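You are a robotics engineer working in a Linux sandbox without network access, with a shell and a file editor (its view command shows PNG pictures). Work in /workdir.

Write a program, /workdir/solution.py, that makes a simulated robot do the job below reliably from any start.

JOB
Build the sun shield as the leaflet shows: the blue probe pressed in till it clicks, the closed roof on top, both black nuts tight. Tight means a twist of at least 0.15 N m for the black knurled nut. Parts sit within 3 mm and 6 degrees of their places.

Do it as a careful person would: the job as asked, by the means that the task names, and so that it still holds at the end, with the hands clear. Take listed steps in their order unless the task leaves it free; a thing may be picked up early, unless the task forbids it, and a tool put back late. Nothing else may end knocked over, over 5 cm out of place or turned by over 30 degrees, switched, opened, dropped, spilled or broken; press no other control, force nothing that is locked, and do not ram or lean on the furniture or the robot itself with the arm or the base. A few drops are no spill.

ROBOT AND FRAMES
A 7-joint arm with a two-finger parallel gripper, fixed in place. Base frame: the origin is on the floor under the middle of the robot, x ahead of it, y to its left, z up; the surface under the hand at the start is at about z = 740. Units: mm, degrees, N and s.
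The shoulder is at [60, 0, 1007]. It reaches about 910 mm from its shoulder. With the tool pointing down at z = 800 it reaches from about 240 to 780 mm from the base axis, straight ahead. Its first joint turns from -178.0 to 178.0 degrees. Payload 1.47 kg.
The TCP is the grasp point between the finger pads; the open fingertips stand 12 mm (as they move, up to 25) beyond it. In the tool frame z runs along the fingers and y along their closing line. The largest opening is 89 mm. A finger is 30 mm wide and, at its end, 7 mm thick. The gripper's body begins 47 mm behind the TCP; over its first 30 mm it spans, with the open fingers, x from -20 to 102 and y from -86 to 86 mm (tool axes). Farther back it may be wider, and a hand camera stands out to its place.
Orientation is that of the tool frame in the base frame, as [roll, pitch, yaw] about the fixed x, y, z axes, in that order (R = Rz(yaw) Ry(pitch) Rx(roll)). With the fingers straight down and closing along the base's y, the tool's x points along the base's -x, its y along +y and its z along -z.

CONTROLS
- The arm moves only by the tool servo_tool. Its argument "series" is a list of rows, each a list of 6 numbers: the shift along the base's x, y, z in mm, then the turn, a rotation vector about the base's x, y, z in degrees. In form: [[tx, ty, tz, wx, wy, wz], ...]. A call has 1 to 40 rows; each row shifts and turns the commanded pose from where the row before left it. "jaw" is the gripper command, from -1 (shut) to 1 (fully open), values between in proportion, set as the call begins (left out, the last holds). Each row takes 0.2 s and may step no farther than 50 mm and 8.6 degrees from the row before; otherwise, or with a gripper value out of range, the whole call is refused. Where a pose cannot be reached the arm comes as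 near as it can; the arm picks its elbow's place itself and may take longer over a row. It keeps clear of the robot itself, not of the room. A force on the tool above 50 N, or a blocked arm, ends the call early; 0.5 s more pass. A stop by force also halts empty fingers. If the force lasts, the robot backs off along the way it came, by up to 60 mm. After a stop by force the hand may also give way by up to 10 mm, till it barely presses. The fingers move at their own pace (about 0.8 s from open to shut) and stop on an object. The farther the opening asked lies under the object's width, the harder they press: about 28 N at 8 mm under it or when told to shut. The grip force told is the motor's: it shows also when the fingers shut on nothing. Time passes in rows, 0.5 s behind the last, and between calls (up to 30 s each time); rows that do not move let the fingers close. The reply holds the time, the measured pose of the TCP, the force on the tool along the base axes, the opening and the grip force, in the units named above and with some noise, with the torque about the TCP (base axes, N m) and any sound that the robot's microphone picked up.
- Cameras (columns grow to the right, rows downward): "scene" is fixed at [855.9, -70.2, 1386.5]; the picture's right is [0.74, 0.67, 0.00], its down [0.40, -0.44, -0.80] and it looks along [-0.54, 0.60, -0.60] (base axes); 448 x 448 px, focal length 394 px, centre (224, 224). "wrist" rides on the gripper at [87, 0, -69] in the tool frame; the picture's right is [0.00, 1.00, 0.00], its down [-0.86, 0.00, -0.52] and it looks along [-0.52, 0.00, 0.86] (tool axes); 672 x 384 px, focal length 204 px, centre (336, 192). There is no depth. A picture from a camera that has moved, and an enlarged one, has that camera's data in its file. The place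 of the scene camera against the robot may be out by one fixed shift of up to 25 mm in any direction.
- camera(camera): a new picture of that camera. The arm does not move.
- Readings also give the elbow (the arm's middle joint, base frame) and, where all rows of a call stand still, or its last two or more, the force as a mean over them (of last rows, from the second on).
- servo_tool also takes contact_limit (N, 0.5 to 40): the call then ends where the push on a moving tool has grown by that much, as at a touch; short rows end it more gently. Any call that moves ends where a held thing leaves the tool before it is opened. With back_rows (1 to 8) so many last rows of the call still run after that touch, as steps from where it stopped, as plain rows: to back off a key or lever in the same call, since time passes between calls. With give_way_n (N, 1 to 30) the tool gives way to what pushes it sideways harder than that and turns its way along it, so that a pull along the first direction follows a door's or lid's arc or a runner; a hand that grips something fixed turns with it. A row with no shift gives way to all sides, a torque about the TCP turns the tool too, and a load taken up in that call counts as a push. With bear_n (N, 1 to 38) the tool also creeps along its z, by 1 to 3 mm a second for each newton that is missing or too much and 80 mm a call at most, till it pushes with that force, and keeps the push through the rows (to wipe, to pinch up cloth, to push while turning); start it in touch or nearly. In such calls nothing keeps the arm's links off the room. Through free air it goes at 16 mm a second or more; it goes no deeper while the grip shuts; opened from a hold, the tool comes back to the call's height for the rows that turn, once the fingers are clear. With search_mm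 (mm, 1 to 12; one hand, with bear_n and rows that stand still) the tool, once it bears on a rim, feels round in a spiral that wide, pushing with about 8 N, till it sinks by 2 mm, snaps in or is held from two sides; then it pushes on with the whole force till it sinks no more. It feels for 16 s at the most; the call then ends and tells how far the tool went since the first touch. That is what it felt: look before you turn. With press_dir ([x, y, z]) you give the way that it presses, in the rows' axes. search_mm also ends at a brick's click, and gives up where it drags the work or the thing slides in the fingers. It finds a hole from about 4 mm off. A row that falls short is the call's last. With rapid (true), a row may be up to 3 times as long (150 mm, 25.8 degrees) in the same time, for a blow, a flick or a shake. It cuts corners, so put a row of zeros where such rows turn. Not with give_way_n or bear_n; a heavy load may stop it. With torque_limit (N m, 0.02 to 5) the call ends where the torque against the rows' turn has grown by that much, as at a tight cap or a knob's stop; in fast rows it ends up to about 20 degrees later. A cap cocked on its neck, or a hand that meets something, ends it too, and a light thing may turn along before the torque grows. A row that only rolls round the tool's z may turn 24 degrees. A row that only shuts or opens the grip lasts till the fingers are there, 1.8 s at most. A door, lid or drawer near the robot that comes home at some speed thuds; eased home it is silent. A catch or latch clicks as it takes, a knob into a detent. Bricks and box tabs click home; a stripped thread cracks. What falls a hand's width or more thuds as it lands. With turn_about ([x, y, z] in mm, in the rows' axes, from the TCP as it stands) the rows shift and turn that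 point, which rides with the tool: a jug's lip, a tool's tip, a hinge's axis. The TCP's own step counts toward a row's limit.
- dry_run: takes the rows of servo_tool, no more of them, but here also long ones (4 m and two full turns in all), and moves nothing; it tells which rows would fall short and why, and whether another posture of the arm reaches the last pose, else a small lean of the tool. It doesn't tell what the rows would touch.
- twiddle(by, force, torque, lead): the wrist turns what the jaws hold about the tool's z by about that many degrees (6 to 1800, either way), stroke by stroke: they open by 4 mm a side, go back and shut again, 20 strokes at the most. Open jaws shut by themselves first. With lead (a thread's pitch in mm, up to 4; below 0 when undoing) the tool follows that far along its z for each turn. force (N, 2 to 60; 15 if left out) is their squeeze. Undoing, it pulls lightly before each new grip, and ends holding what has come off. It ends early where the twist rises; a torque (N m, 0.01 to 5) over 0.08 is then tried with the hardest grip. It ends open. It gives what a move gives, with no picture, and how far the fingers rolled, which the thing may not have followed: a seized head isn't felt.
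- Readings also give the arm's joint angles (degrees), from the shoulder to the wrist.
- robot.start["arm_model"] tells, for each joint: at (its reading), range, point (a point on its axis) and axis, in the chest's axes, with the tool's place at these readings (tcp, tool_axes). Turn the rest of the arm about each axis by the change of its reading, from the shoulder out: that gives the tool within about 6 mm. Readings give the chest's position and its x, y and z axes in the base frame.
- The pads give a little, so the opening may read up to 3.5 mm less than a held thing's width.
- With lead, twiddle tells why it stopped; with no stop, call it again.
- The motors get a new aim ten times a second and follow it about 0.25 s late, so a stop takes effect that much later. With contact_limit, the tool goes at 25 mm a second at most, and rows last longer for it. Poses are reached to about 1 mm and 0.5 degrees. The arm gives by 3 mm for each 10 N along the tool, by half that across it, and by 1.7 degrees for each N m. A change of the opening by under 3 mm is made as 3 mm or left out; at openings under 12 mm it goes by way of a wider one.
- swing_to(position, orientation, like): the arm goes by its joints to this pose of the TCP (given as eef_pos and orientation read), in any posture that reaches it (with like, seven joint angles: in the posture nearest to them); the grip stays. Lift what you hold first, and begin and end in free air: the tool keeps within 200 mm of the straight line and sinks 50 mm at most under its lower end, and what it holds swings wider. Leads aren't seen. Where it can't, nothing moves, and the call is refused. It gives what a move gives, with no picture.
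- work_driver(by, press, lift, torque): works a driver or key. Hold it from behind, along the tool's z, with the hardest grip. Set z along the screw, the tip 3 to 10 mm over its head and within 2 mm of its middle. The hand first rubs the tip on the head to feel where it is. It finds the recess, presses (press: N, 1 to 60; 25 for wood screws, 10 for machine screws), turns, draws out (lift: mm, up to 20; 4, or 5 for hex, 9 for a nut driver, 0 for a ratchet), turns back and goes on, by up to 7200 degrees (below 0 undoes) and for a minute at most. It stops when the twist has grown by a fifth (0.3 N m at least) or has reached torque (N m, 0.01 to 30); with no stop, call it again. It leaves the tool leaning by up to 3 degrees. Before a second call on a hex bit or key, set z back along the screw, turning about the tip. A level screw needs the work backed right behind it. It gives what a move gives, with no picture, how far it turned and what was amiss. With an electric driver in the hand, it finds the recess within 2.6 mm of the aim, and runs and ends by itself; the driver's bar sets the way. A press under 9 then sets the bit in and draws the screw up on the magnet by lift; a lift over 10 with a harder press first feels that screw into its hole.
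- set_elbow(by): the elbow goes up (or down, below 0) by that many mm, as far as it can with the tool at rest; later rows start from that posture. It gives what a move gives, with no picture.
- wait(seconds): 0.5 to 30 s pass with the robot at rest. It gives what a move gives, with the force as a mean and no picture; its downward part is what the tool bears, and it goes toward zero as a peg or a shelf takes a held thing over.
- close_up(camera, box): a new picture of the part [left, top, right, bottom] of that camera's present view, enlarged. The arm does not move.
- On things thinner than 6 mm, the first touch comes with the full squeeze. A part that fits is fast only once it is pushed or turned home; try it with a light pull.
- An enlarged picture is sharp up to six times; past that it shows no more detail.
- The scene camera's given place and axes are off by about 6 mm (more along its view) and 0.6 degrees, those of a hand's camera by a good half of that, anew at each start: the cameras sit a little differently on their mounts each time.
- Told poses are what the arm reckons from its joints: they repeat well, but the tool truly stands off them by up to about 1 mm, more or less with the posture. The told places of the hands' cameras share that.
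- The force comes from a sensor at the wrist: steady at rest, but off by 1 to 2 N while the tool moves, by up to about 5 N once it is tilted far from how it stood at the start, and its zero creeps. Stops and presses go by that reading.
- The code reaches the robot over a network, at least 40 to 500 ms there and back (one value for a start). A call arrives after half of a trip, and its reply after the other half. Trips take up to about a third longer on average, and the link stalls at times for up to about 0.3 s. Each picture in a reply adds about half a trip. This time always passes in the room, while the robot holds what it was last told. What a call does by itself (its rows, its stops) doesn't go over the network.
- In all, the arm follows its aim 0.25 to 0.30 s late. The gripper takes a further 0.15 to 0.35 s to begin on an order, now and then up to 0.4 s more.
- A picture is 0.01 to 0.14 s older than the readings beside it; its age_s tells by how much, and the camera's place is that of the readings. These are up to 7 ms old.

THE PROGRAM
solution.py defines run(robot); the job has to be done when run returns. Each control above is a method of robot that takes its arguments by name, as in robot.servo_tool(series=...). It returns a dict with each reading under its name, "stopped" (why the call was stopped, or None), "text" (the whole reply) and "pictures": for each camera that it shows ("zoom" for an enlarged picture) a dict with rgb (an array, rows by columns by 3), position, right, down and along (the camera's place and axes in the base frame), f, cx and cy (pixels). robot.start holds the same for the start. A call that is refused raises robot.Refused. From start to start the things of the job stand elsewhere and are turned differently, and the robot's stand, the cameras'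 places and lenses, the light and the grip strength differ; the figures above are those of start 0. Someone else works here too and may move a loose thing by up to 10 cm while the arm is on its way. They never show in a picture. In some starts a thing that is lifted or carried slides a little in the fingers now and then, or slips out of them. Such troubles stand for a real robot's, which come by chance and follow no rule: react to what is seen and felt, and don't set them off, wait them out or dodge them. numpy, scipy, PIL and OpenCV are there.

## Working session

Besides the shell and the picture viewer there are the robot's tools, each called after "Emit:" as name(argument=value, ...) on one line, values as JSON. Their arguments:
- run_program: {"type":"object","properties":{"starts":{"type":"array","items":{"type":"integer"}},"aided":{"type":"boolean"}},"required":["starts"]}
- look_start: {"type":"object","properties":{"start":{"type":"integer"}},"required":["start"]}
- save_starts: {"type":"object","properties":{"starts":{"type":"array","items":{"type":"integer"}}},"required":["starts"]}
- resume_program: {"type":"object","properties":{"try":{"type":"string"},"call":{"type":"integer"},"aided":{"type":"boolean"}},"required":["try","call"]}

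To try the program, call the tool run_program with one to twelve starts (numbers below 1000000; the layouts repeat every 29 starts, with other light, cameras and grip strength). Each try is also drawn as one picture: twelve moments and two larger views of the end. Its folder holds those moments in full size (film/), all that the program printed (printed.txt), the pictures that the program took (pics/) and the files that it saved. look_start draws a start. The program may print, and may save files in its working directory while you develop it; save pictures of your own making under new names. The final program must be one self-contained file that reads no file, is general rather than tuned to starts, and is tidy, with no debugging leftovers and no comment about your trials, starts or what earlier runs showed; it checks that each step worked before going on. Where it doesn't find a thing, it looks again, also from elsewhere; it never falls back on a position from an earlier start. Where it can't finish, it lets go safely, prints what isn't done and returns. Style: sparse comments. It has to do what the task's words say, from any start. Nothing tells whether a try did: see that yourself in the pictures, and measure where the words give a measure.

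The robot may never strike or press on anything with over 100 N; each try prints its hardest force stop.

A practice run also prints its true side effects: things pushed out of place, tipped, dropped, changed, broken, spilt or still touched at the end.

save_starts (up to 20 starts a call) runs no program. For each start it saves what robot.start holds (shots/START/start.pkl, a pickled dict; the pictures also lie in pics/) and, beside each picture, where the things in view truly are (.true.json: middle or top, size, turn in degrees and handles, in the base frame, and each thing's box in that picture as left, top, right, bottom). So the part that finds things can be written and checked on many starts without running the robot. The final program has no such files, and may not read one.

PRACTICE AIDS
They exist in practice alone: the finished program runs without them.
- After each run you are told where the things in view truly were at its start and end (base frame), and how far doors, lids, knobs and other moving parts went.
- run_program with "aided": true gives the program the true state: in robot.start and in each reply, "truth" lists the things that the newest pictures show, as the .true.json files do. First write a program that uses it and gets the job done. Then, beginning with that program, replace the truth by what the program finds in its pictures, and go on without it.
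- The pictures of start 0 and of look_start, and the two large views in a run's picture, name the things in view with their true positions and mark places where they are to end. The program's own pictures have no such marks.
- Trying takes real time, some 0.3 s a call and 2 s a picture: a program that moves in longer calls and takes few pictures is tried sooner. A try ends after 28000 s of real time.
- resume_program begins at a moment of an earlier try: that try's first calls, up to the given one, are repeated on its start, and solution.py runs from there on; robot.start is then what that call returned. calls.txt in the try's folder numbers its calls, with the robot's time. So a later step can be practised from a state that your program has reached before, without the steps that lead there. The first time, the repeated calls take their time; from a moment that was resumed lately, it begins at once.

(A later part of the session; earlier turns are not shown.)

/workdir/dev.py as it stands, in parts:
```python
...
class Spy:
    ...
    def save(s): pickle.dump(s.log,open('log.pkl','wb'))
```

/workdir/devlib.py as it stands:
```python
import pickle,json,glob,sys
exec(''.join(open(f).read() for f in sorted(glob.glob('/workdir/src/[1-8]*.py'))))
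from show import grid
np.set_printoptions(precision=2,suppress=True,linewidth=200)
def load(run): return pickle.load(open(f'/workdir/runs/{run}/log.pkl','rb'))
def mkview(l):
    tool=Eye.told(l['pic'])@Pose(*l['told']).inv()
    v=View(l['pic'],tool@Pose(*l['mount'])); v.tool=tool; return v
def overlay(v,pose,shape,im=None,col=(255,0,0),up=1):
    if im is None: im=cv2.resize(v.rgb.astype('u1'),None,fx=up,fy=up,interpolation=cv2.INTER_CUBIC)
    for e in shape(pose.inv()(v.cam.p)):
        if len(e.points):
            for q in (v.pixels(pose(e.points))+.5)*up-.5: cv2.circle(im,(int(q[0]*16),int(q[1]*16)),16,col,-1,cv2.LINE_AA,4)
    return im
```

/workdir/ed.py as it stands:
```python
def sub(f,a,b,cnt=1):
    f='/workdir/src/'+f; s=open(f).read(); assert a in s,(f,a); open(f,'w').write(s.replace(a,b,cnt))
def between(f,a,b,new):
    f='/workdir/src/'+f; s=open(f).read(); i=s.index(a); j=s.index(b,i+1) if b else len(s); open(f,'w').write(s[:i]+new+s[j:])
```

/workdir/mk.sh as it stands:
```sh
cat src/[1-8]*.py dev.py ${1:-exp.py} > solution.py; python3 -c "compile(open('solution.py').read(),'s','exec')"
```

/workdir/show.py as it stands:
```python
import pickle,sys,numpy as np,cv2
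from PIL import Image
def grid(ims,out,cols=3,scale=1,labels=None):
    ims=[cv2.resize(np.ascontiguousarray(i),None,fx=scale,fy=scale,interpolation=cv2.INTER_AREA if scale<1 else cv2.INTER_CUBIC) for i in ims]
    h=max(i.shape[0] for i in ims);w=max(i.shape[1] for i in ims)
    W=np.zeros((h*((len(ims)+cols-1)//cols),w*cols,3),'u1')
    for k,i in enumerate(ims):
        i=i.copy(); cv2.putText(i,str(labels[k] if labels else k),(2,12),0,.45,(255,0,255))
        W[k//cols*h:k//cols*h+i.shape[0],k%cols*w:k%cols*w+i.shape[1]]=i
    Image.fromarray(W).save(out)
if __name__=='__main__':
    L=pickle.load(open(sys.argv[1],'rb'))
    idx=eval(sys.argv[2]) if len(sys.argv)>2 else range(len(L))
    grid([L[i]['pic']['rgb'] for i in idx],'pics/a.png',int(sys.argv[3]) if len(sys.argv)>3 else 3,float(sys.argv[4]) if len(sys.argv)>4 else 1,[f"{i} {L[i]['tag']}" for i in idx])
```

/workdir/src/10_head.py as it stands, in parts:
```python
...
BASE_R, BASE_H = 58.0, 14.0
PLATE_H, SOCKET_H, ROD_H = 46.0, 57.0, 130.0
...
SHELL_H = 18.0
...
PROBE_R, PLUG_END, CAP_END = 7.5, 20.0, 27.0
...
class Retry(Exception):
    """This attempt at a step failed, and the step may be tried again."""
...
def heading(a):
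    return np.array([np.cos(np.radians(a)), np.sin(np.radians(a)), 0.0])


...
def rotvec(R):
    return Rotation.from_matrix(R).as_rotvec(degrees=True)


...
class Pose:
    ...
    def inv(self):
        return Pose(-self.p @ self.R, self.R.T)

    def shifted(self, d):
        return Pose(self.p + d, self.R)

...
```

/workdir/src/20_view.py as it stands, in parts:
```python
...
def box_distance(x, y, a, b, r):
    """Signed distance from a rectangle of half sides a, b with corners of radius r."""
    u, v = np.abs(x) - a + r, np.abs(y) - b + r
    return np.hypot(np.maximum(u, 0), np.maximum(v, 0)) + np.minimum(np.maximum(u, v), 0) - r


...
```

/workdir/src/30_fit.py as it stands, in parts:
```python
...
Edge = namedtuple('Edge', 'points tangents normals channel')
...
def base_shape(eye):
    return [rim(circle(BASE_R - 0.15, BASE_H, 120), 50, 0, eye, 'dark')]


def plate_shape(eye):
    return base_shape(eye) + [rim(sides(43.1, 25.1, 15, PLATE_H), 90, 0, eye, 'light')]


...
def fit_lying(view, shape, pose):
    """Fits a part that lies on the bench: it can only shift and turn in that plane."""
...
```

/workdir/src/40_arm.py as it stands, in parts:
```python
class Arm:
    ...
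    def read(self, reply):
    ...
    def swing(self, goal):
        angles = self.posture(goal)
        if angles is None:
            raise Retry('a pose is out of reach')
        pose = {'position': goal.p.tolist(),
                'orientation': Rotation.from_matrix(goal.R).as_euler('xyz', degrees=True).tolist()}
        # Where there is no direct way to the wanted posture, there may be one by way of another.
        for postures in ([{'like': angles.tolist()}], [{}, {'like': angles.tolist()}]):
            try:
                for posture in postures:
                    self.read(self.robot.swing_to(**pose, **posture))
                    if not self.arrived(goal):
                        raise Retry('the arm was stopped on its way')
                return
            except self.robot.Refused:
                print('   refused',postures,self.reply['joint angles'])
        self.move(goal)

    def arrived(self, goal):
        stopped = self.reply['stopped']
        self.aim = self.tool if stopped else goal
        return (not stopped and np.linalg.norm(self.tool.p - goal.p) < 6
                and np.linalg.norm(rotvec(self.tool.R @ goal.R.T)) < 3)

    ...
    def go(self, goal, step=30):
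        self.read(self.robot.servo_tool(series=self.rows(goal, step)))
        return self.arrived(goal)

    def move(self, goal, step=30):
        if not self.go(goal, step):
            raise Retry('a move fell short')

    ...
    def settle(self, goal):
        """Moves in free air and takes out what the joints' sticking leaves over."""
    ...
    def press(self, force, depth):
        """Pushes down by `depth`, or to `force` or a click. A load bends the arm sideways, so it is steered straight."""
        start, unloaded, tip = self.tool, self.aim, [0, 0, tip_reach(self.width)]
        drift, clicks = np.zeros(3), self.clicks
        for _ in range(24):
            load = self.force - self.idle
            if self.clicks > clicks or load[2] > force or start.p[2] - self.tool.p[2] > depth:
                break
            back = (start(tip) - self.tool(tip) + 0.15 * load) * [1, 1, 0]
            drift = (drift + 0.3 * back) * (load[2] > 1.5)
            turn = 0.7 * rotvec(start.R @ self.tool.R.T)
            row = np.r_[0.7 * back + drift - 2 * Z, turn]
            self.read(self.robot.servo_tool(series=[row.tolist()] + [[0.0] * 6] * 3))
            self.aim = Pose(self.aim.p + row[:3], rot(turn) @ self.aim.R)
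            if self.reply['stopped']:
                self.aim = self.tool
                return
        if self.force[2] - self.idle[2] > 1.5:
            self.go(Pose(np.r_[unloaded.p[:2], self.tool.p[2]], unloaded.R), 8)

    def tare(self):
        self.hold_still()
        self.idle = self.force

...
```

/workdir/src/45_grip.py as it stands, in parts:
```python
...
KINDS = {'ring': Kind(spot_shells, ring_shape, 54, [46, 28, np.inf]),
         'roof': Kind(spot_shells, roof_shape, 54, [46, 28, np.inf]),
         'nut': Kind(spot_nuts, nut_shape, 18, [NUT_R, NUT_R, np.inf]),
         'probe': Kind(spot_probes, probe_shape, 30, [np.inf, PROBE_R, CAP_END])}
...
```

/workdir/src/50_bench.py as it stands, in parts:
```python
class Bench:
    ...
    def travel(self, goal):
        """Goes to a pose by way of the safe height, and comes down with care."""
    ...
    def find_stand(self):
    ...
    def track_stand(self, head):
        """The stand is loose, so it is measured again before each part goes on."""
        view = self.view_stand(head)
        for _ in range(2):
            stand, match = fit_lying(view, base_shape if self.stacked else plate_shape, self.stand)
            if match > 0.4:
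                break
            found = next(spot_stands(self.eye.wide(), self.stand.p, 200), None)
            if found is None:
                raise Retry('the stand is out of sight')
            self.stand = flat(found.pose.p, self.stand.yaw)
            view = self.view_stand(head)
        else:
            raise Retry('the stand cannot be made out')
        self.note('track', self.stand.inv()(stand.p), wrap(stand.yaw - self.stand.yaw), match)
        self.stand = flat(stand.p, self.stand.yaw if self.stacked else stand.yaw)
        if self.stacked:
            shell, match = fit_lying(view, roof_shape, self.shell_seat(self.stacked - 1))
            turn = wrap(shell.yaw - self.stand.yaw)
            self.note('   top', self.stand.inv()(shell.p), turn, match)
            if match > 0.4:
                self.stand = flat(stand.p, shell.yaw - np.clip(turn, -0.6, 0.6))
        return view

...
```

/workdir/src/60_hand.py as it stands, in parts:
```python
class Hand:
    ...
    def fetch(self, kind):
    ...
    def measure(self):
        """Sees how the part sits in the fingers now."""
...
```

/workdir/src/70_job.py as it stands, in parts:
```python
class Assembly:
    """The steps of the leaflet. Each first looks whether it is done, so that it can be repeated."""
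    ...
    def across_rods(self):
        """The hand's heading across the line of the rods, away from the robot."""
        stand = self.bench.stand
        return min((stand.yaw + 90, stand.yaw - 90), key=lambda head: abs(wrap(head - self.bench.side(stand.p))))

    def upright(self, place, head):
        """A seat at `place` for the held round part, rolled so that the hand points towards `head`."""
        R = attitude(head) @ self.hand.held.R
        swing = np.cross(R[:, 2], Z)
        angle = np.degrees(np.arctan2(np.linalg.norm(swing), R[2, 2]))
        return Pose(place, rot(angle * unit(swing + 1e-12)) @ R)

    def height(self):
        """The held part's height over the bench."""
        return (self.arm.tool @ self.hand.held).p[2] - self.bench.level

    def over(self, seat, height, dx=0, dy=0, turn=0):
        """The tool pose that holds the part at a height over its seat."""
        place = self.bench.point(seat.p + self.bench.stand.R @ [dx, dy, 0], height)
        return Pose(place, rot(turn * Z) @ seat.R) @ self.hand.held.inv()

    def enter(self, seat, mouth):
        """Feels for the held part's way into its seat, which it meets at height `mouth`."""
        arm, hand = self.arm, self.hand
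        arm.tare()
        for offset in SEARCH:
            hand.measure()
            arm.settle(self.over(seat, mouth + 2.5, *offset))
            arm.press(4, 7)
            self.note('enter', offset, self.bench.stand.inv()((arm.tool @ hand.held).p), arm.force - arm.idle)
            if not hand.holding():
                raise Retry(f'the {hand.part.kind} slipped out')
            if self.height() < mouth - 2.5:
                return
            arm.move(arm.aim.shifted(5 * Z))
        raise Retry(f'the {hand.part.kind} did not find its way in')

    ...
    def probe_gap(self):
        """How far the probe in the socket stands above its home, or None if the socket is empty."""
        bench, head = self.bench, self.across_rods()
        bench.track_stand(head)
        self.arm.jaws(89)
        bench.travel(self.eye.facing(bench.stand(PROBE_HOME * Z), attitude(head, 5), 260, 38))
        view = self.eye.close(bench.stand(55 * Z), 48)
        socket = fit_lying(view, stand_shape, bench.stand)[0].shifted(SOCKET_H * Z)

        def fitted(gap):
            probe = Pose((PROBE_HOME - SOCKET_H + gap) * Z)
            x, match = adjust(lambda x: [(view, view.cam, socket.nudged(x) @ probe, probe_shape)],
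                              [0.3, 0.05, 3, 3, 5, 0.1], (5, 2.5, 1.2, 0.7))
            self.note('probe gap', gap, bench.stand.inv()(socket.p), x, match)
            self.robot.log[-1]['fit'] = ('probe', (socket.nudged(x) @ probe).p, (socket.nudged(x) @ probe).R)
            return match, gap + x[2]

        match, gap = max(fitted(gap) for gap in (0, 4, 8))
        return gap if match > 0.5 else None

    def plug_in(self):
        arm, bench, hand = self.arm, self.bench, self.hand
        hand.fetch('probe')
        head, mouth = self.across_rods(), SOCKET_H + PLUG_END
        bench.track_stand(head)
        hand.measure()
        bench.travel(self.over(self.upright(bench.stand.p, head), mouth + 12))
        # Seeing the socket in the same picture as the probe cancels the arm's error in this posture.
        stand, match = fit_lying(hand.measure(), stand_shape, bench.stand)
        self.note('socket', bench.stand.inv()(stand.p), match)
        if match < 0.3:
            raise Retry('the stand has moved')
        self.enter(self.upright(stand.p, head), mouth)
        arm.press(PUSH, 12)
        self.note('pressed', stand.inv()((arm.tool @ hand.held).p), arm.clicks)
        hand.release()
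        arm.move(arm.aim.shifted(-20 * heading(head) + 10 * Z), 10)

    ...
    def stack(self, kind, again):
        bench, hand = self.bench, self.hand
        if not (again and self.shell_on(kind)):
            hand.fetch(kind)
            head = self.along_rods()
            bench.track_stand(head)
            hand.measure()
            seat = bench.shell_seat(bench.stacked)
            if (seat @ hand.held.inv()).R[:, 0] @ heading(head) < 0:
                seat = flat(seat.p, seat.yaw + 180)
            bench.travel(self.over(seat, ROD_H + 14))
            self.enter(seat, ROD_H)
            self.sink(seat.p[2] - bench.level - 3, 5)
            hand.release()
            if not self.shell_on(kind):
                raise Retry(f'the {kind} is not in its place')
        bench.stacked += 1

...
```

```bash
cd /workdir && grep -v -E "locate|track|   top| nut \[" runs/018_start2/printed.txt | cut -c1-150 | head -50; echo; grep -v -E "locate|track|   top| nut \[" runs/018_start8/printed.txt | cut -c1-150
```

```text
30.4 calibrate [ 0.18 -1.11 -2.54  0.26  0.46 -0.11  2.33  4.4   0.13 -0.04] 0.8819987959060807 4
30.4 stand [312.16 423.16 740.13] -45.0392151573283
35.0 grip probe 15 True 0 1.5 104.93122252433274
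56.7 held [-0.33  0.2  25.22] [-0.23  0.24 -0.08 -0.05  0.07 -0.03] 0.8947368421052632 0.8947368421052632 0.8947368421052632
   refused [{'like': [82.64052198686703, -8.236125393448804, 5.849034990959203e-14, 155.19442340104885, 58.351246349450605, -38.94753807471923, -31.47
69.3 held [-0.45  0.28 25.41] [-0.18  0.08  0.26  0.02 -0.47  0.01] 0.8552631578947368 0.8552631578947368 0.7866666666666666
69.3 socket [ 0.24 -0.09  0.  ] 0.6084905660377359
70.9 held [-0.46  0.26 25.4 ] [-0.23 -0.02  0.22  0.01 -0.05  0.01] 0.8421052631578947 0.8421052631578947 0.7866666666666666
81.6 enter (0, 0, 0) [ 0.81  0.44 74.25] [ 0.39 -0.26  0.83]
92.9 pressed [ 0.69  0.46 66.85] 1
104.1 probe gap 0 [ 0.32  0.33 57.  ] [-0.09  0.   -0.7  -1.8  -1.12 -0.  ] 0.7126436781609196
104.1 probe gap 4 [ 0.32  0.33 57.  ] [-0.03  0.   -4.38 -1.98 -1.08 -0.  ] 0.7011494252873564
104.1 probe gap 8 [ 0.32  0.33 57.  ] [ 0.02  0.   -7.98 -2.21 -1.02 -0.  ] 0.7011494252873564
109.1 grip ring 56 True 0 1.8 132.99310749784198
132.3 held [ 3.97  0.2  22.81] [-0.37 -0.37 -0.16 -0.15  0.19  0.01] 0.9125 0.9125 0.9125
137.7 held [ 3.95  0.21 22.84] [-0.02  0.01  0.04 -0.04 -0.02 -0.04] 0.80625 0.80625 0.80625
145.0 enter (0, 0, 0) [  0.35  -0.29 124.11] [0.15 0.11 0.07]
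155.4 sink [ 0.45  0.7  46.11] [-0.14 -0.35  0.6 ]
159.6 seated? ring [-0.19  0.47  0.66] [ 0.07  0.01 -0.55] 0.925
165.3 grip ring 56 True 0 1.6 149.01708210741734
188.0 held [ 4.2   0.21 22.5 ] [ 0.08 -0.15  0.02 -0.07  0.24  0.1 ] 0.89375 0.89375 0.89375
194.9 held [ 4.09  0.2  22.52] [-0.11 -0.01  0.03 -0.04 -0.07  0.  ] 0.825 0.825 0.825
202.3 enter (0, 0, 0) [  0.05   0.02 124.84] [ 0.84 -0.92  0.51]
211.6 sink [ 0.36  0.08 64.15] [-0.12 -0.23  0.34]
216.5 seated? ring [-0.42 -0.03  0.43] [ 0.17  0.09 -0.08] 0.94375
222.9 grip ring 56 True 0 0.6 69.76282706510047
245.7 held [ 3.75  0.16 22.74] [-0.18  0.26  0.08 -0.13  0.13 -0.02] 0.89375 0.89375 0.9
251.0 held [ 3.71  0.19 22.73] [-0.04  0.03 -0.   -0.1  -0.02 -0.02] 0.79375 0.79375 0.79375
258.4 enter (0, 0, 0) [  0.72   0.18 124.02] [ 0.2  -0.19  0.06]
266.3 sink [ 0.82  0.04 82.43] [ 0.07 -0.4   0.42]
270.1 seated? ring [-0.35  0.08  0.27] [ 0.11  0.02 -0.25] 0.90625
276.1 grip roof 56 True 0 0.9 104.59047959241276
297.9 held [ 4.23  0.16 22.57] [-0.29  0.26 -0.09 -0.08  0.22 -0.01] 0.9318181818181818 0.9318181818181818 0.9318181818181818
303.2 held [ 4.1   0.18 22.69] [-0.13  0.01  0.12 -0.06 -0.04 -0.01] 0.8106060606060606 0.8106060606060606 0.8106060606060606
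310.5 enter (0, 0, 0) [  0.48   0.14 124.16] [ 0.28 -0.17 -0.07]
317.4 sink [  0.55   0.07 100.36] [ 0.09 -0.34  0.67]
321.7 seated? roof [-0.15  0.05  0.83] [ 0.2   0.07 -0.01] 0.8181818181818182
327.0 grip nut 24 True 0 1.1 119.99999999999999
349.0 held [-1.97  0.21 28.35] [-1.39  0.27  0.48  0.06  0.15 -0.  ] 0.73 0.73 0.73
355.0 held [-2.08  0.26 28.37] [-0.1   0.05  0.01 -0.01 -0.44  0.  ] 0.78 0.78 0.78
364.1 enter (0, 0, 0) [ 30.54  -0.57 124.21] [-1.21 -2.73  1.24]
370.1 sink [ 30.78  -1.32 121.5 ] [-0.12  0.13  0.27]
595.8 grip nut 24 True 0 0.3 45.00000000000001
617.2 held [-1.37  0.04 27.64] [-0.64  0.22  0.17 -0.01 -0.01  0.  ] 0.74 0.74 0.74
623.3 held [-1.41  0.09 27.79] [-0.04  0.05  0.15 -0.07  0.27  0.  ] 0.8 0.8 0.8
633.2 enter (0, 0, 0) [-29.75  -0.03 124.39] [-1.23 -2.95  0.54]
642.6 sink [-29.82  -0.57 121.79] [ 0.43  0.34 -0.11]
DONE

28.2 calibrate [ 0.23  1.44 -6.17  0.31  0.13  0.25  2.78  3.57  0.37  0.1 ] 0.8904024767801858 4
28.2 stand [453.38 494.06 740.37] -44.89820478408284
32.3 grip probe 15 True 0 8.4 -71.05143450277085
54.1 held [-0.87 -0.16 25.39] [-0.61 -0.82  0.32 -0.25  0.28 -0.17] 0.8289473684210527 0.8289473684210527 0.8289473684210527
64.6 held [-1.6  -0.04 25.59] [-1.16  0.12  0.68 -0.05 -0.88 -0.03] 0.8552631578947368 0.8552631578947368 0.6933333333333334
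64.6 socket [ 0.36 -0.01  0.  ] 0.5849056603773585
66.0 held [-1.84 -0.02 25.79] [-1.09  0.01  1.16 -0.03 -0.3  -0.02] 0.8157894736842105 0.8157894736842105 0.72
74.7 enter (0, 0, 0) [ 1.04 -0.13 77.22] [-0.61 -0.47  0.84]
75.6 held [-1.68  0.02 25.59] [-0.84  0.03  0.93 -0.05  0.16 -0.04] 0.881578947368421 0.881578947368421 0.76
84.3 enter (0, 0, 0) [ 0.18 -0.16 75.48] [-1.21 -1.07  1.04]
85.1 held [-1.65 -0.01 25.  ] [-0.8  -0.04  0.34 -0.04 -3.49 -0.03] 0.7866666666666666 0.7866666666666666 0.7733333333333333
93.8 enter (0, 1.1, 0) [-0.08  1.64 77.89] [0.19 0.13 0.54]
94.7 held [-1.85  0.   25.23] [-0.72  0.01  0.82 -0.03 -0.23 -0.02] 0.7631578947368421 0.7631578947368421 0.7631578947368421
100.9 enter (0, -1.1, 0) [ 0.35 -1.62 75.51] [0.19 0.13 1.34]
101.7 held [-1.86  0.03 25.02] [-0.73  0.02  0.6  -0.01 -0.74 -0.01] 0.7162162162162162 0.7162162162162162 0.7162162162162162
107.9 enter (1.1, 0, 0) [ 1.37 -0.07 76.91] [-0.21  0.23  0.04]
108.7 held [-1.87  0.05 25.05] [-0.63  0.02  0.73 -0.02 -0.01 -0.02] 0.7466666666666667 0.7466666666666667 0.7432432432432432
115.0 enter (-1.1, 0, 0) [-0.45 -0.07 76.88] [-0.01 -0.47  0.44]
115.8 held [-1.98  0.04 25.12] [-0.76 -0.01  0.79 -0.01 -0.21 -0.01] 0.76 0.76 0.7466666666666667
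122.0 enter (0, 0, 1.2) [ 0.41 -0.29 76.54] [-0.41  0.03  0.64]
122.8 held [-1.77  0.07 24.6 ] [-0.52  0.03  0.3   0.02 -2.48  0.02] 0.68 0.68 0.68
129.0 enter (0, 0, -1.2) [ 0.57 -0.18 75.94] [ 0.49 -0.17  0.54]
129.9 held [-1.51  0.1  23.83] [-0.12  0.02 -0.35  0.01 -3.07  0.01] 0.6666666666666666 0.6666666666666666 0.6666666666666666
137.9 enter (1.4, 1.4, 0) [ 1.8   1.62 77.51] [-0.01 -0.17  0.34]
138.7 held [-1.63  0.09 23.89] [ 0.01 -0.01 -0.07  0.02 -0.18  0.02] 0.6666666666666666 0.6666666666666666 0.68
148.9 enter (-1.4, -1.4, 0) [ 0.06 -0.91 75.2 ] [ 2.19 -1.87  0.64]
149.9 held [-1.43 -0.04 23.56] [ 0.23 -0.13 -0.38 -0.03 -0.83 -0.04] 0.6666666666666666 0.6666666666666666 0.6666666666666666
160.1 enter (1.4, -1.4, 0) [ 0.75 -1.54 74.76] [-1.71  1.83  1.54]
161.1 held [-1.33  0.17 23.49] [ 0.39  0.21 -0.39  0.04  0.22  0.05] 0.6933333333333334 0.6933333333333334 0.7066666666666667
167.5 enter (-1.4, 1.4, 0) [-1.04  1.36 77.09] [-0.21 -0.37  2.34]
probe: the probe did not find its way in; trying again.
   refused [{'like': [36.93763408374159, 6.492581161428497, 3.966554257049944e-17, 117.50637328674077, 34.451997087429184, 52.11466284827407, 87.38463
   refused [{}, {'like': [36.93763408374159, 6.492581161428497, 3.966554257049944e-17, 117.50637328674077, 34.451997087429184, 52.11466284827407, 87.3
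185.6 put down [425.1  379.22 770.92] [-0.1  -0.22  1.18]
197.7 probe gap 0 [-0.14  0.09 57.  ] [-0.    0.   -3.94 -3.78  0.01 -0.  ] 0.07954545454545454
197.7 probe gap 4 [-0.14  0.09 57.  ] [-0.01  0.   -0.01 -0.1  -1.19 -0.  ] 0.022988505747126436
197.7 probe gap 8 [-0.14  0.09 57.  ] [-0.01  0.   -0.46 -0.46 -1.18 -0.  ] 0.034482758620689655
202.3 grip probe 15 True 0 2.6 -70.65376763296699
probe: the probe has moved; trying again.
221.6 probe gap 0 [ 0.21  0.01 57.  ] [-0.    0.   -3.96 -3.9  -0.43 -0.  ] 0.09090909090909091
221.6 probe gap 4 [ 0.21  0.01 57.  ] [-0.    0.   -5.28 -4.67 -0.78 -0.  ] 0.04597701149425287
221.6 probe gap 8 [ 0.21  0.01 57.  ] [-0.   -0.    2.74  2.27 -1.04  0.  ] 0.05747126436781609
225.8 grip probe 47 False 35 38.6 -152.4414592277182
259.0 put down [390.88 389.21 764.87] [0.52 0.39 1.03]
269.1 grip probe 15 True 0 2.5 -62.51998395649648
290.3 held [-0.49 -0.08 24.83] [-0.47 -0.1  -0.47  0.03  0.22  0.02] 0.8289473684210527 0.8289473684210527 0.8289473684210527
300.8 held [-0.28 -0.03 24.72] [ 0.24  0.04 -0.15  0.01 -1.1   0.01] 0.7894736842105263 0.7894736842105263 0.7894736842105263
300.8 socket [0.64 0.01 0.  ] 0.5518867924528302
302.2 held [-0.02 -0.01 24.48] [ 0.44  0.03 -0.44  0.    0.22  0.  ] 0.7631578947368421 0.7631578947368421 0.7631578947368421
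310.7 enter (0, 0, 0) [ 0.78  0.54 73.81] [-0.56  0.25  2.66]
323.3 pressed [ 0.04  0.38 66.53] 1
336.9 probe gap 0 [ 0.   -0.28 57.  ] [ 0.04  0.   -1.1  -1.54  0.67  0.  ] 0.7159090909090909
336.9 probe gap 4 [ 0.   -0.28 57.  ] [ 0.    0.   -4.79 -1.74  0.63  0.  ] 0.7159090909090909
336.9 probe gap 8 [ 0.   -0.28 57.  ] [-0.02  0.   -8.37 -2.02  0.57  0.  ] 0.7159090909090909
341.4 grip ring 56 False 42.0 43.3 -10.589539713733505
376.8 put down [231.22 593.78 767.48] [0.58 0.32 1.62]
385.9 grip ring 56 True 0 2.5 102.19328067816606
406.5 held [ 3.89 -0.01 22.51] [-0.17  0.14 -0.23  0.08  0.15  0.08] 0.84375 0.84375 0.85
411.4 held [ 3.75 -0.01 22.59] [-0.14  0.    0.08  0.   -0.02  0.02] 0.7875 0.7875 0.7875
419.3 enter (0, 0, 0) [  0.49   0.03 125.05] [-0.04  0.14 -0.05]
429.7 sink [ 0.28  0.25 46.05] [ 0.05 -0.21  0.55]
434.0 seated? ring [-0.19  0.58  1.11] [ 0.02  0.03 -0.02] 0.93125
439.4 grip ring 56 True 0 0.5 89.4499699313438
463.3 held [ 3.51 -0.   22.69] [-0.21 -0.54 -0.14 -0.04  0.1   0.03] 0.8375 0.8375 0.8375
468.4 held [ 3.46 -0.01 22.7 ] [-0.05 -0.01  0.01 -0.02  0.02  0.02] 0.7625 0.7625 0.7625
475.4 enter (0, 0, 0) [  0.2    0.29 124.42] [-0.28 -0.41  0.06]
484.5 sink [ 0.37  0.22 64.33] [ 0.01 -0.42  0.63]
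488.4 seated? ring [-0.19  0.67  0.32] [ 0.04 -0.04 -0.16] 0.96875
493.8 grip ring 56 True 0 1.9 -10.577966862939444
514.9 held [ 3.58  0.01 22.2 ] [-0.66 -0.77  0.06 -0.03  0.13  0.08] 0.89375 0.89375 0.89375
519.8 held [ 3.82  0.   21.98] [ 0.24 -0.01 -0.22 -0.04  0.1   0.06] 0.8 0.8 0.4875
529.4 enter (0, 0, 0) [ -0.09  -0.25 124.84] [-0.71  2.59  1.23]
536.7 sink [ 0.02  0.1  82.45] [-1.7  -1.28  4.7 ]
541.1 seated? ring [0.7  0.33 0.46] [-0.06  0.15  0.26] 0.9
547.4 grip roof 56 False 20.0 21.6 -23.104163037239115
580.9 put down [319.35 487.76 763.43] [0.25 0.64 0.17]
589.7 grip roof 56 True 0 1.9 -23.00867204546747
611.1 held [ 3.91 -0.1  22.86] [-1.23  0.18  0.11  0.04  0.09  0.39] 0.8787878787878788 0.8787878787878788 0.8787878787878788
616.0 held [ 3.6  -0.09 23.18] [-0.31  0.01  0.33 -0.05 -0.17  0.01] 0.7803030303030303 0.7803030303030303 0.5757575757575758
623.0 enter (0, 0, 0) [ -0.69  -0.01 123.95] [-0.28  0.57  0.02]
627.9 sink [-0.69  0.21 99.75] [-1.19  0.3   4.07]
632.1 seated? roof [0.89 0.35 1.61] [ 0.12 -0.03  0.26] 0.8106060606060606
637.7 grip nut 24 True 22 22.2 59.99999999999999
661.5 held [-12.99  -0.07  28.33] [-1.53 -0.04  0.67 -0.01  0.71 -0.  ] 0.66 0.66 0.68
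666.2 held [-13.67  -0.04  28.5 ] [-0.68  0.03  0.17 -0.02  0.8  -0.  ] 0.66 0.66 0.66
674.9 enter (0, 0, 0) [ 29.86  -1.06 124.36] [-2.01 -0.42 -0.68]
680.7 sink [ 29.83   0.47 120.95] [-0.45  0.13  0.02]
899.0 grip nut 24 True 0 0.3 45.00000000000001
919.9 held [-0.97 -0.11 28.08] [-0.89  0.06  0.55  0.   -0.33 -0.  ] 0.49 0.49 0.49
925.0 held [-0.93 -0.08 27.08] [ 0.04  0.03 -1.01 -0.01  0.7  -0.  ] 0.61 0.61 0.61
932.8 enter (0, 0, 0) [-30.41  -0.79 126.37] [-2.62 -1.19  1.16]
945.1 sink [-30.55  -1.68 121.36] [-0.26 -0.31  0.24]
DONE
```

```bash
cd /workdir && grep -E "press<" runs/018_start8/trace.txt | head -24 | cut -c1-200; grep -E "twidd" runs/018_start8/trace.txt | cut -c1-420 | sed -n '6,7p;13,14p'
```

```text
54 71.0 servo press<enter<plug_in  [439.3, 478.1, 829.9] [-179.3, -63.2, 44.7] F [-0.65, -0.19, 0.71] [0.02, -0.07, -0.03] w 14.5 27.1 [ 53  40   4 131  13 -54  -5] 
55 72.5 servo press<enter<plug_in  [439.2, 478.0, 829.7] [-179.3, -63.3, 44.7] F [-1.35, -0.89, 3.45] [0.06, -0.13, -0.05] w 14.5 26.8 [ 53  40   4 131  13 -55  -5] 
56 73.9 servo press<enter<plug_in  [439.2, 478.1, 829.8] [-179.4, -63.2, 44.7] F [-2.02, -1.76, 6.14] [0.08, -0.14, -0.04] w 14.5 27.1 [ 53  40   4 131  13 -54  -5] 
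57 74.7 servo go<press<enter  [438.9, 477.9, 829.5] [-179.4, -63.1, 44.7] F [-0.8, -0.4, 0.6] [0.04, -0.06, 0.0] w 14.5 26.8 [ 53  40   4 131  13 -54  -5] 
64 80.6 servo press<enter<plug_in  [439.1, 477.9, 830.4] [-179.4, -63.1, 44.7] F [-0.27, -0.14, -0.7] [0.05, -0.06, 0.02] w 14.5 26.9 [ 53  40   4 131  13 -54  -5] 
65 82.0 servo press<enter<plug_in  [438.2, 478.5, 829.0] [-179.5, -63.2, 44.8] F [-0.35, -1.19, 0.89] [0.05, -0.13, -0.03] w 14.5 27.0 [ 53  40   4 131  14 -55  -5] 
66 83.5 servo press<enter<plug_in  [438.2, 478.6, 827.8] [-179.6, -63.3, 44.8] F [-1.01, -3.11, 3.83] [0.04, -0.13, -0.02] w 14.5 26.9 [ 53  40   4 131  14 -55  -5] 
67 84.3 servo go<press<enter  [438.3, 478.5, 827.8] [-179.4, -63.0, 44.8] F [-1.4, -1.0, 0.8] [0.06, -0.09, -0.02] w 14.5 27.4 [ 53  40   4 131  13 -55  -5] 
74 90.1 servo press<enter<plug_in  [439.0, 479.4, 829.2] [-178.7, -66.2, 44.1] F [-0.03, -0.14, -0.51] [0.05, -0.06, 0.01] w 14.5 26.6 [ 53  42   4 130  12 -59  -4] 
75 91.6 servo press<enter<plug_in  [439.1, 479.5, 829.0] [-178.7, -66.5, 44.1] F [-0.64, -0.94, 2.36] [0.09, -0.09, 0.04] w 14.5 27.2 [ 53  43   4 130  12 -60  -4] 
76 93.0 servo press<enter<plug_in  [439.1, 479.5, 828.9] [-178.7, -66.7, 44.0] F [-1.67, -2.2, 5.72] [0.09, -0.12, 0.02] w 14.5 26.8 [ 53  43   4 130  12 -60  -4] 
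77 93.8 servo go<press<enter  [439.2, 479.7, 829.1] [-178.7, -66.3, 44.1] F [0.0, 0.2, 0.3] [0.06, -0.1, -0.01] w 14.5 27.1 [ 53  42   4 130  12 -59  -4] 
81 97.2 servo press<enter<plug_in  [437.3, 477.2, 829.0] [-179.5, -66.6, 44.8] F [-0.16, -0.19, -0.35] [0.03, -0.05, 0.01] w 14.5 27.0 [ 53  43   4 130  13 -60  -4] 
82 98.6 servo press<enter<plug_in  [436.9, 477.0, 827.5] [-179.5, -66.7, 44.8] F [-0.79, -0.51, 1.62] [0.05, -0.08, -0.01] w 14.5 27.5 [ 53  43   4 130  12 -60  -4] 
83 100.0 servo press<enter<plug_in  [437.1, 477.1, 826.5] [-179.4, -66.7, 44.7] F [-2.19, -1.54, 4.07] [0.07, -0.04, 0.06] w 14.5 26.8 [ 53  43   4 130  12 -61  -4] 
84 100.9 servo go<press<enter  [437.1, 477.1, 826.6] [-179.5, -66.6, 44.8] F [0.0, 0.2, 1.1] [0.05, -0.04, 0.04] w 14.5 27.2 [ 53  43   4 130  12 -61  -4] 
88 104.2 servo press<enter<plug_in  [439.2, 477.5, 828.3] [-179.3, -67.3, 44.7] F [-0.09, 0.03, -0.6] [0.04, -0.08, -0.01] w 14.5 27.4 [ 53  43   4 130  12 -61  -4] 
89 105.6 servo press<enter<plug_in  [439.1, 477.4, 828.1] [-179.3, -67.5, 44.6] F [-1.01, -1.0, 2.23] [0.06, -0.1, 0.0] w 14.5 27.1 [ 53  44   4 130  12 -62  -4] 
90 107.0 servo press<enter<plug_in  [439.0, 477.4, 828.0] [-179.3, -67.6, 44.6] F [-1.46, -1.51, 3.82] [0.07, -0.12, -0.01] w 14.5 26.9 [ 53  44   4 130  12 -62  -4] 
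91 107.9 servo go<press<enter  [438.9, 477.5, 827.8] [-179.3, -67.3, 44.6] F [-0.4, 0.3, -0.2] [0.05, -0.08, -0.02] w 14.5 26.8 [ 53  43   4 130  12 -61  -4] 
95 111.2 servo press<enter<plug_in  [437.7, 479.4, 828.6] [-179.3, -67.3, 44.7] F [-0.26, -0.08, -0.42] [0.03, -0.08, -0.03] w 14.5 26.5 [ 53  43   4 130  13 -61  -4] 
96 112.7 servo press<enter<plug_in  [437.6, 479.3, 828.1] [-179.3, -67.5, 44.6] F [-0.98, -0.97, 2.27] [0.03, -0.08, -0.03] w 14.5 27.1 [ 53  44   4 130  13 -61  -4] 
97 114.1 servo press<enter<plug_in  [437.6, 479.0, 828.0] [-179.3, -67.8, 44.6] F [-1.83, -2.06, 5.3] [0.07, -0.1, -0.01] w 14.5 26.8 [ 53  44   4 130  12 -62  -4] 
98 115.0 servo go<press<enter  [437.6, 478.8, 827.8] [-179.4, -67.2, 44.7] F [-0.2, -0.4, 0.2] [0.02, -0.06, -0.02] w 14.5 26.8 [ 53  43   4 130  13 -61  -4] 
508 873.9 twidd tighten<fasten<<lambda> {'by': 360, 'torque': 0.22, 'lead': 0.7} [474.4, 472.8, 887.0] [179.4, -0.5, 45.7] F [-0.07, 0.78, 0.32] [-0.1, -0.01, -0.01] w 35.3 0.1 [ 38  36  16  82 -11  64   9] ['fingers rolled: 360.0', 'strokes: 4']
511 889.8 twidd tighten<fasten<<lambda> {'by': 360, 'torque': 0.22, 'lead': 0.7} [474.8, 472.8, 887.3] [-179.8, -0.2, 54.4] F [0.14, 0.49, 0.38] [-0.09, 0.05, -0.01] w 35.3 0.0 [ 36  36  17  81 -11  64   0] ['fingers rolled: 40.0', 'strokes: 2', 'stopped: the twist at the wrist rose to the torque asked for']
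590 1137.9 twidd tighten<fasten<<lambda> {'by': 360, 'torque': 0.22, 'lead': 0.7} [431.7, 515.4, 887.0] [179.4, 0.4, 45.4] F [-0.22, 0.71, 1.06] [-0.12, -0.05, 0.0] w 35.3 0.0 [ 43  38  16  78 -11  66  15] ['fingers rolled: 360.0', 'strokes: 4']
593 1154.5 twidd tighten<fasten<<lambda> {'by': 360, 'torque': 0.22, 'lead': 0.7} [431.2, 514.4, 887.0] [179.9, -0.2, 57.8] F [-0.2, 0.8, 0.84] [-0.12, 0.01, 0.0] w 35.3 0.0 [ 41  38  18  79 -12  65   3] ['fingers rolled: 40.0', 'strokes: 2', 'stopped: the twist at the wrist rose to the torque asked for']
```

View /workdir/runs/018_start8/film.png

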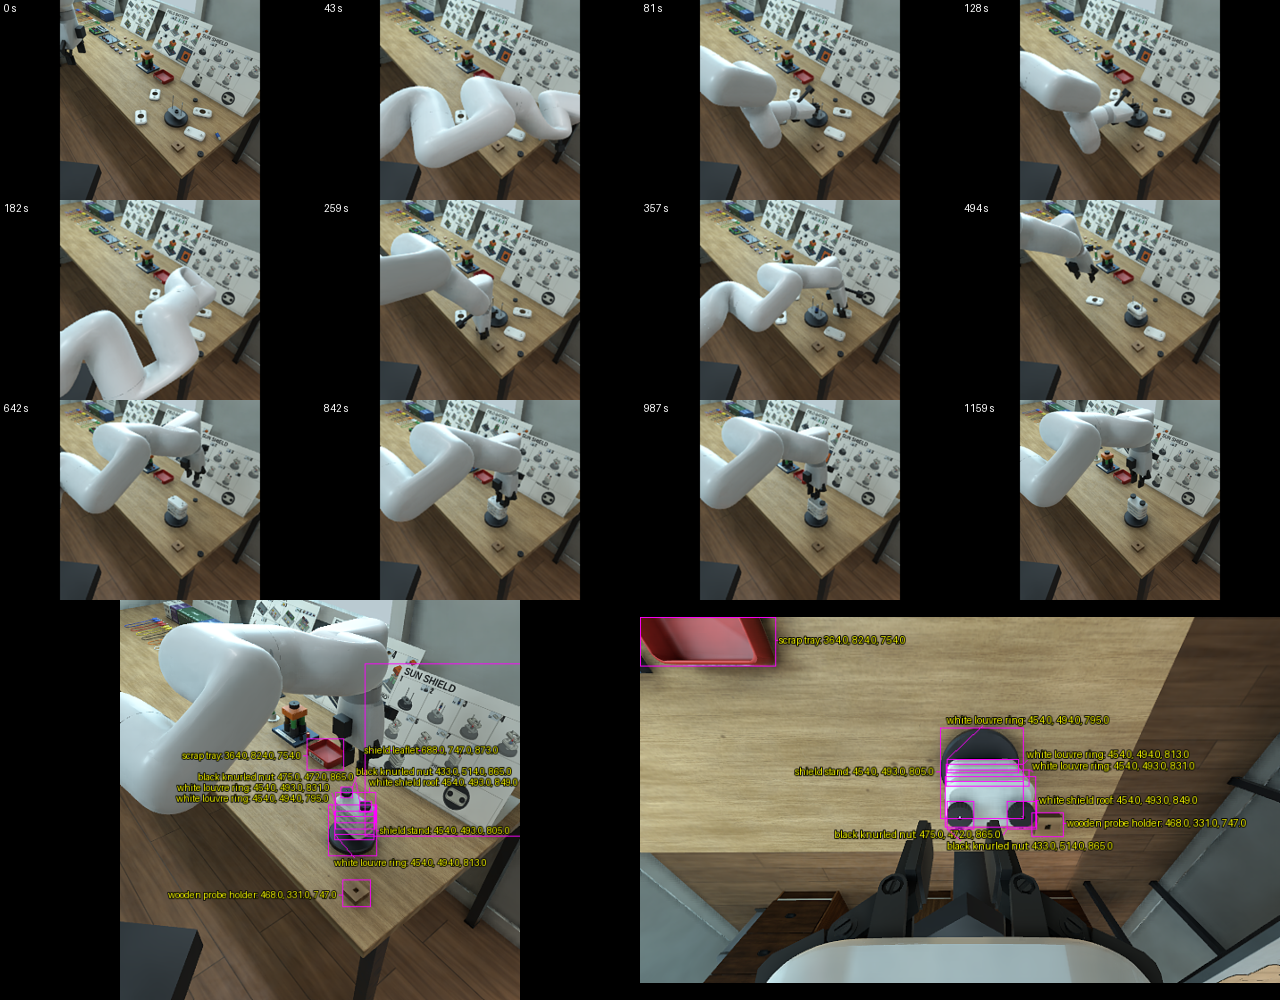

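```bash
cd /workdir && python3 - <<'E'
from devlib import *
ims=[];lab=[]
for run in ('018_start8','018_start2'):
    L=load(run)
    idx=[i for i,l in enumerate(L) if 'measure' in l['tag'] and l.get('fit',[0])[0]=='nut']
    if run[-1]=='2': idx=[idx[-1],len(L)-2]
    for i in idx:
        l=L[i]; im=l['pic']['rgb']
        if 'fit' in l: k,p,R=l['fit']; im=overlay(mkview(l),Pose(p,R),KINDS[k].shape)
        ims.append(im); lab.append(f"{run} {i} {l['tag']}")
grid(ims,'pics/a.png',2,.9,lab)
E
```

```text
(no output)
```

View /workdir/pics/a.png

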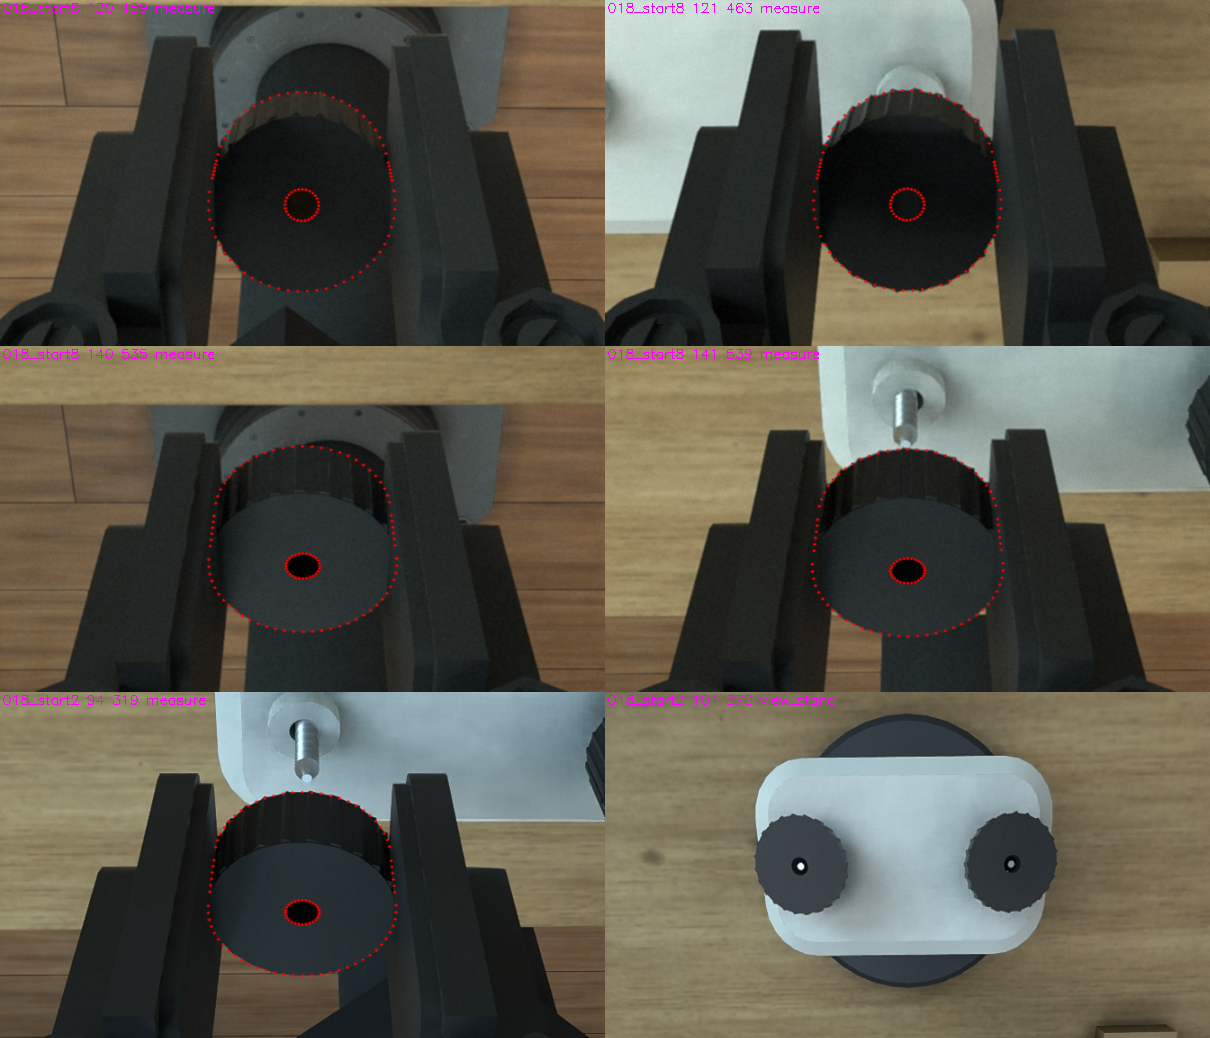

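```bash
cd /workdir && python3 - <<'E'
from ed import *
between('40_arm.py','        pose = {\'position\'','    def arrived','''        orientation = Rotation.from_matrix(goal.R).as_euler('xyz', degrees=True)
        for _ in range(2):
            try:
                self.read(self.robot.swing_to(position=goal.p.tolist(), orientation=orientation.tolist(),
                                              like=angles.tolist()))
            except self.robot.Refused:
                print('   refused',angles,self.reply['joint angles'])
                self.go(goal, 20)
            else:
                break
        if not self.arrived(goal):
            raise Retry('the arm was stopped on its way')

''')
sub('40_arm.py','''            back = (start(tip) - self.tool(tip) + 0.15 * load) * [1, 1, 0]
''','''            off = start(tip) - self.tool(tip)
            back = (off - np.clip(off, -0.5, 0.5) + 0.2 * load) * [1, 1, 0]
''')
sub('30_fit.py','''def plate_shape(eye):''','''def covered_base_shape(top):
    """The base's rim, but for what a stack of height `top` hides."""
    def shape(eye):
        edge, = base_shape(eye)
        x, y, _ = (edge.points + (eye - edge.points) * (top - 9 - BASE_H) / (eye[2] - BASE_H)).T
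        keep = box_distance(x, y, 46, 28, 14) > 1.5
        return [Edge(edge.points[keep], edge.tangents[keep], edge.normals[keep], edge.channel)]

    return shape


def plate_shape(eye):''')
sub('50_bench.py','''        for _ in range(2):
            stand, match = fit_lying(view, base_shape if self.stacked else plate_shape, self.stand)
            if match > 0.4:''','''        shape = covered_base_shape(PLATE_H + self.stacked * SHELL_H) if self.stacked else plate_shape
        for _ in range(2):
            stand, match = fit_lying(view, shape, self.stand)
            if match > 0.4:''')
s=open('src/70_job.py').read()
s=s.replace("bench.track_stand(head)\n        hand.measure()\n","bench.track_stand(head)\n").replace("bench.track_stand(head)\n            hand.measure()\n","bench.track_stand(head)\n")
s=s.replace("def enter(self, seat, mouth):","def enter(self, seat, mouth, force):").replace("arm.press(4, 7)","arm.press(force, 6)").replace("self.enter(seat, ROD_H)","self.enter(seat, ROD_H, 4)").replace("self.enter(self.upright(stand.p, head), mouth)","self.enter(self.upright(stand.p - 0.3 * heading(head), head), mouth, 9)")
open('src/70_job.py','w').write(s)
E
cat > exp_enter.py <<'E'
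def run(robot):
    spy=Spy(robot); job=Assembly(spy); spy.job=job; self=job
    arm, bench, hand = self.arm, self.bench, self.hand
    try:
        bench.find_stand()
        hand.fetch('probe')
        head, mouth = self.across_rods(), SOCKET_H + PLUG_END
        bench.track_stand(head)
        bench.travel(self.over(self.upright(bench.stand.p, head), mouth + 12))
        stand, match = fit_lying(hand.measure(), stand_shape, bench.stand)
        seat=self.upright(stand.p, head); arm.tare()
        bench.note=hand.note=lambda *a:0
        for o in [(0,0),(0,-.8),(0,.8),(.8,0),(-.8,0),(0,-1.5),(0,1.5),(1.5,0),(-1.5,0),(0,0)]:
            hand.measure(); R0=hand.held.R
            arm.settle(self.over(seat, mouth + 2.5, *o))
            p0=stand.inv()((arm.tool@hand.held)(-20*Z)); n=spy.n
            arm.press(9,6)
            p1=stand.inv()((arm.tool@hand.held)(-20*Z))
            arm.move(arm.aim.shifted((mouth+4-self.height())*Z),3); hand.measure()
            print(o,p0,p1,spy.n-n,'pivot',rotvec(hand.held.R@R0.T)[1].round(1),hand.held.p,arm.clicks)
    finally:
        spy.save()
E
sh mk.sh exp_enter.py
```

```text
(no output)
```

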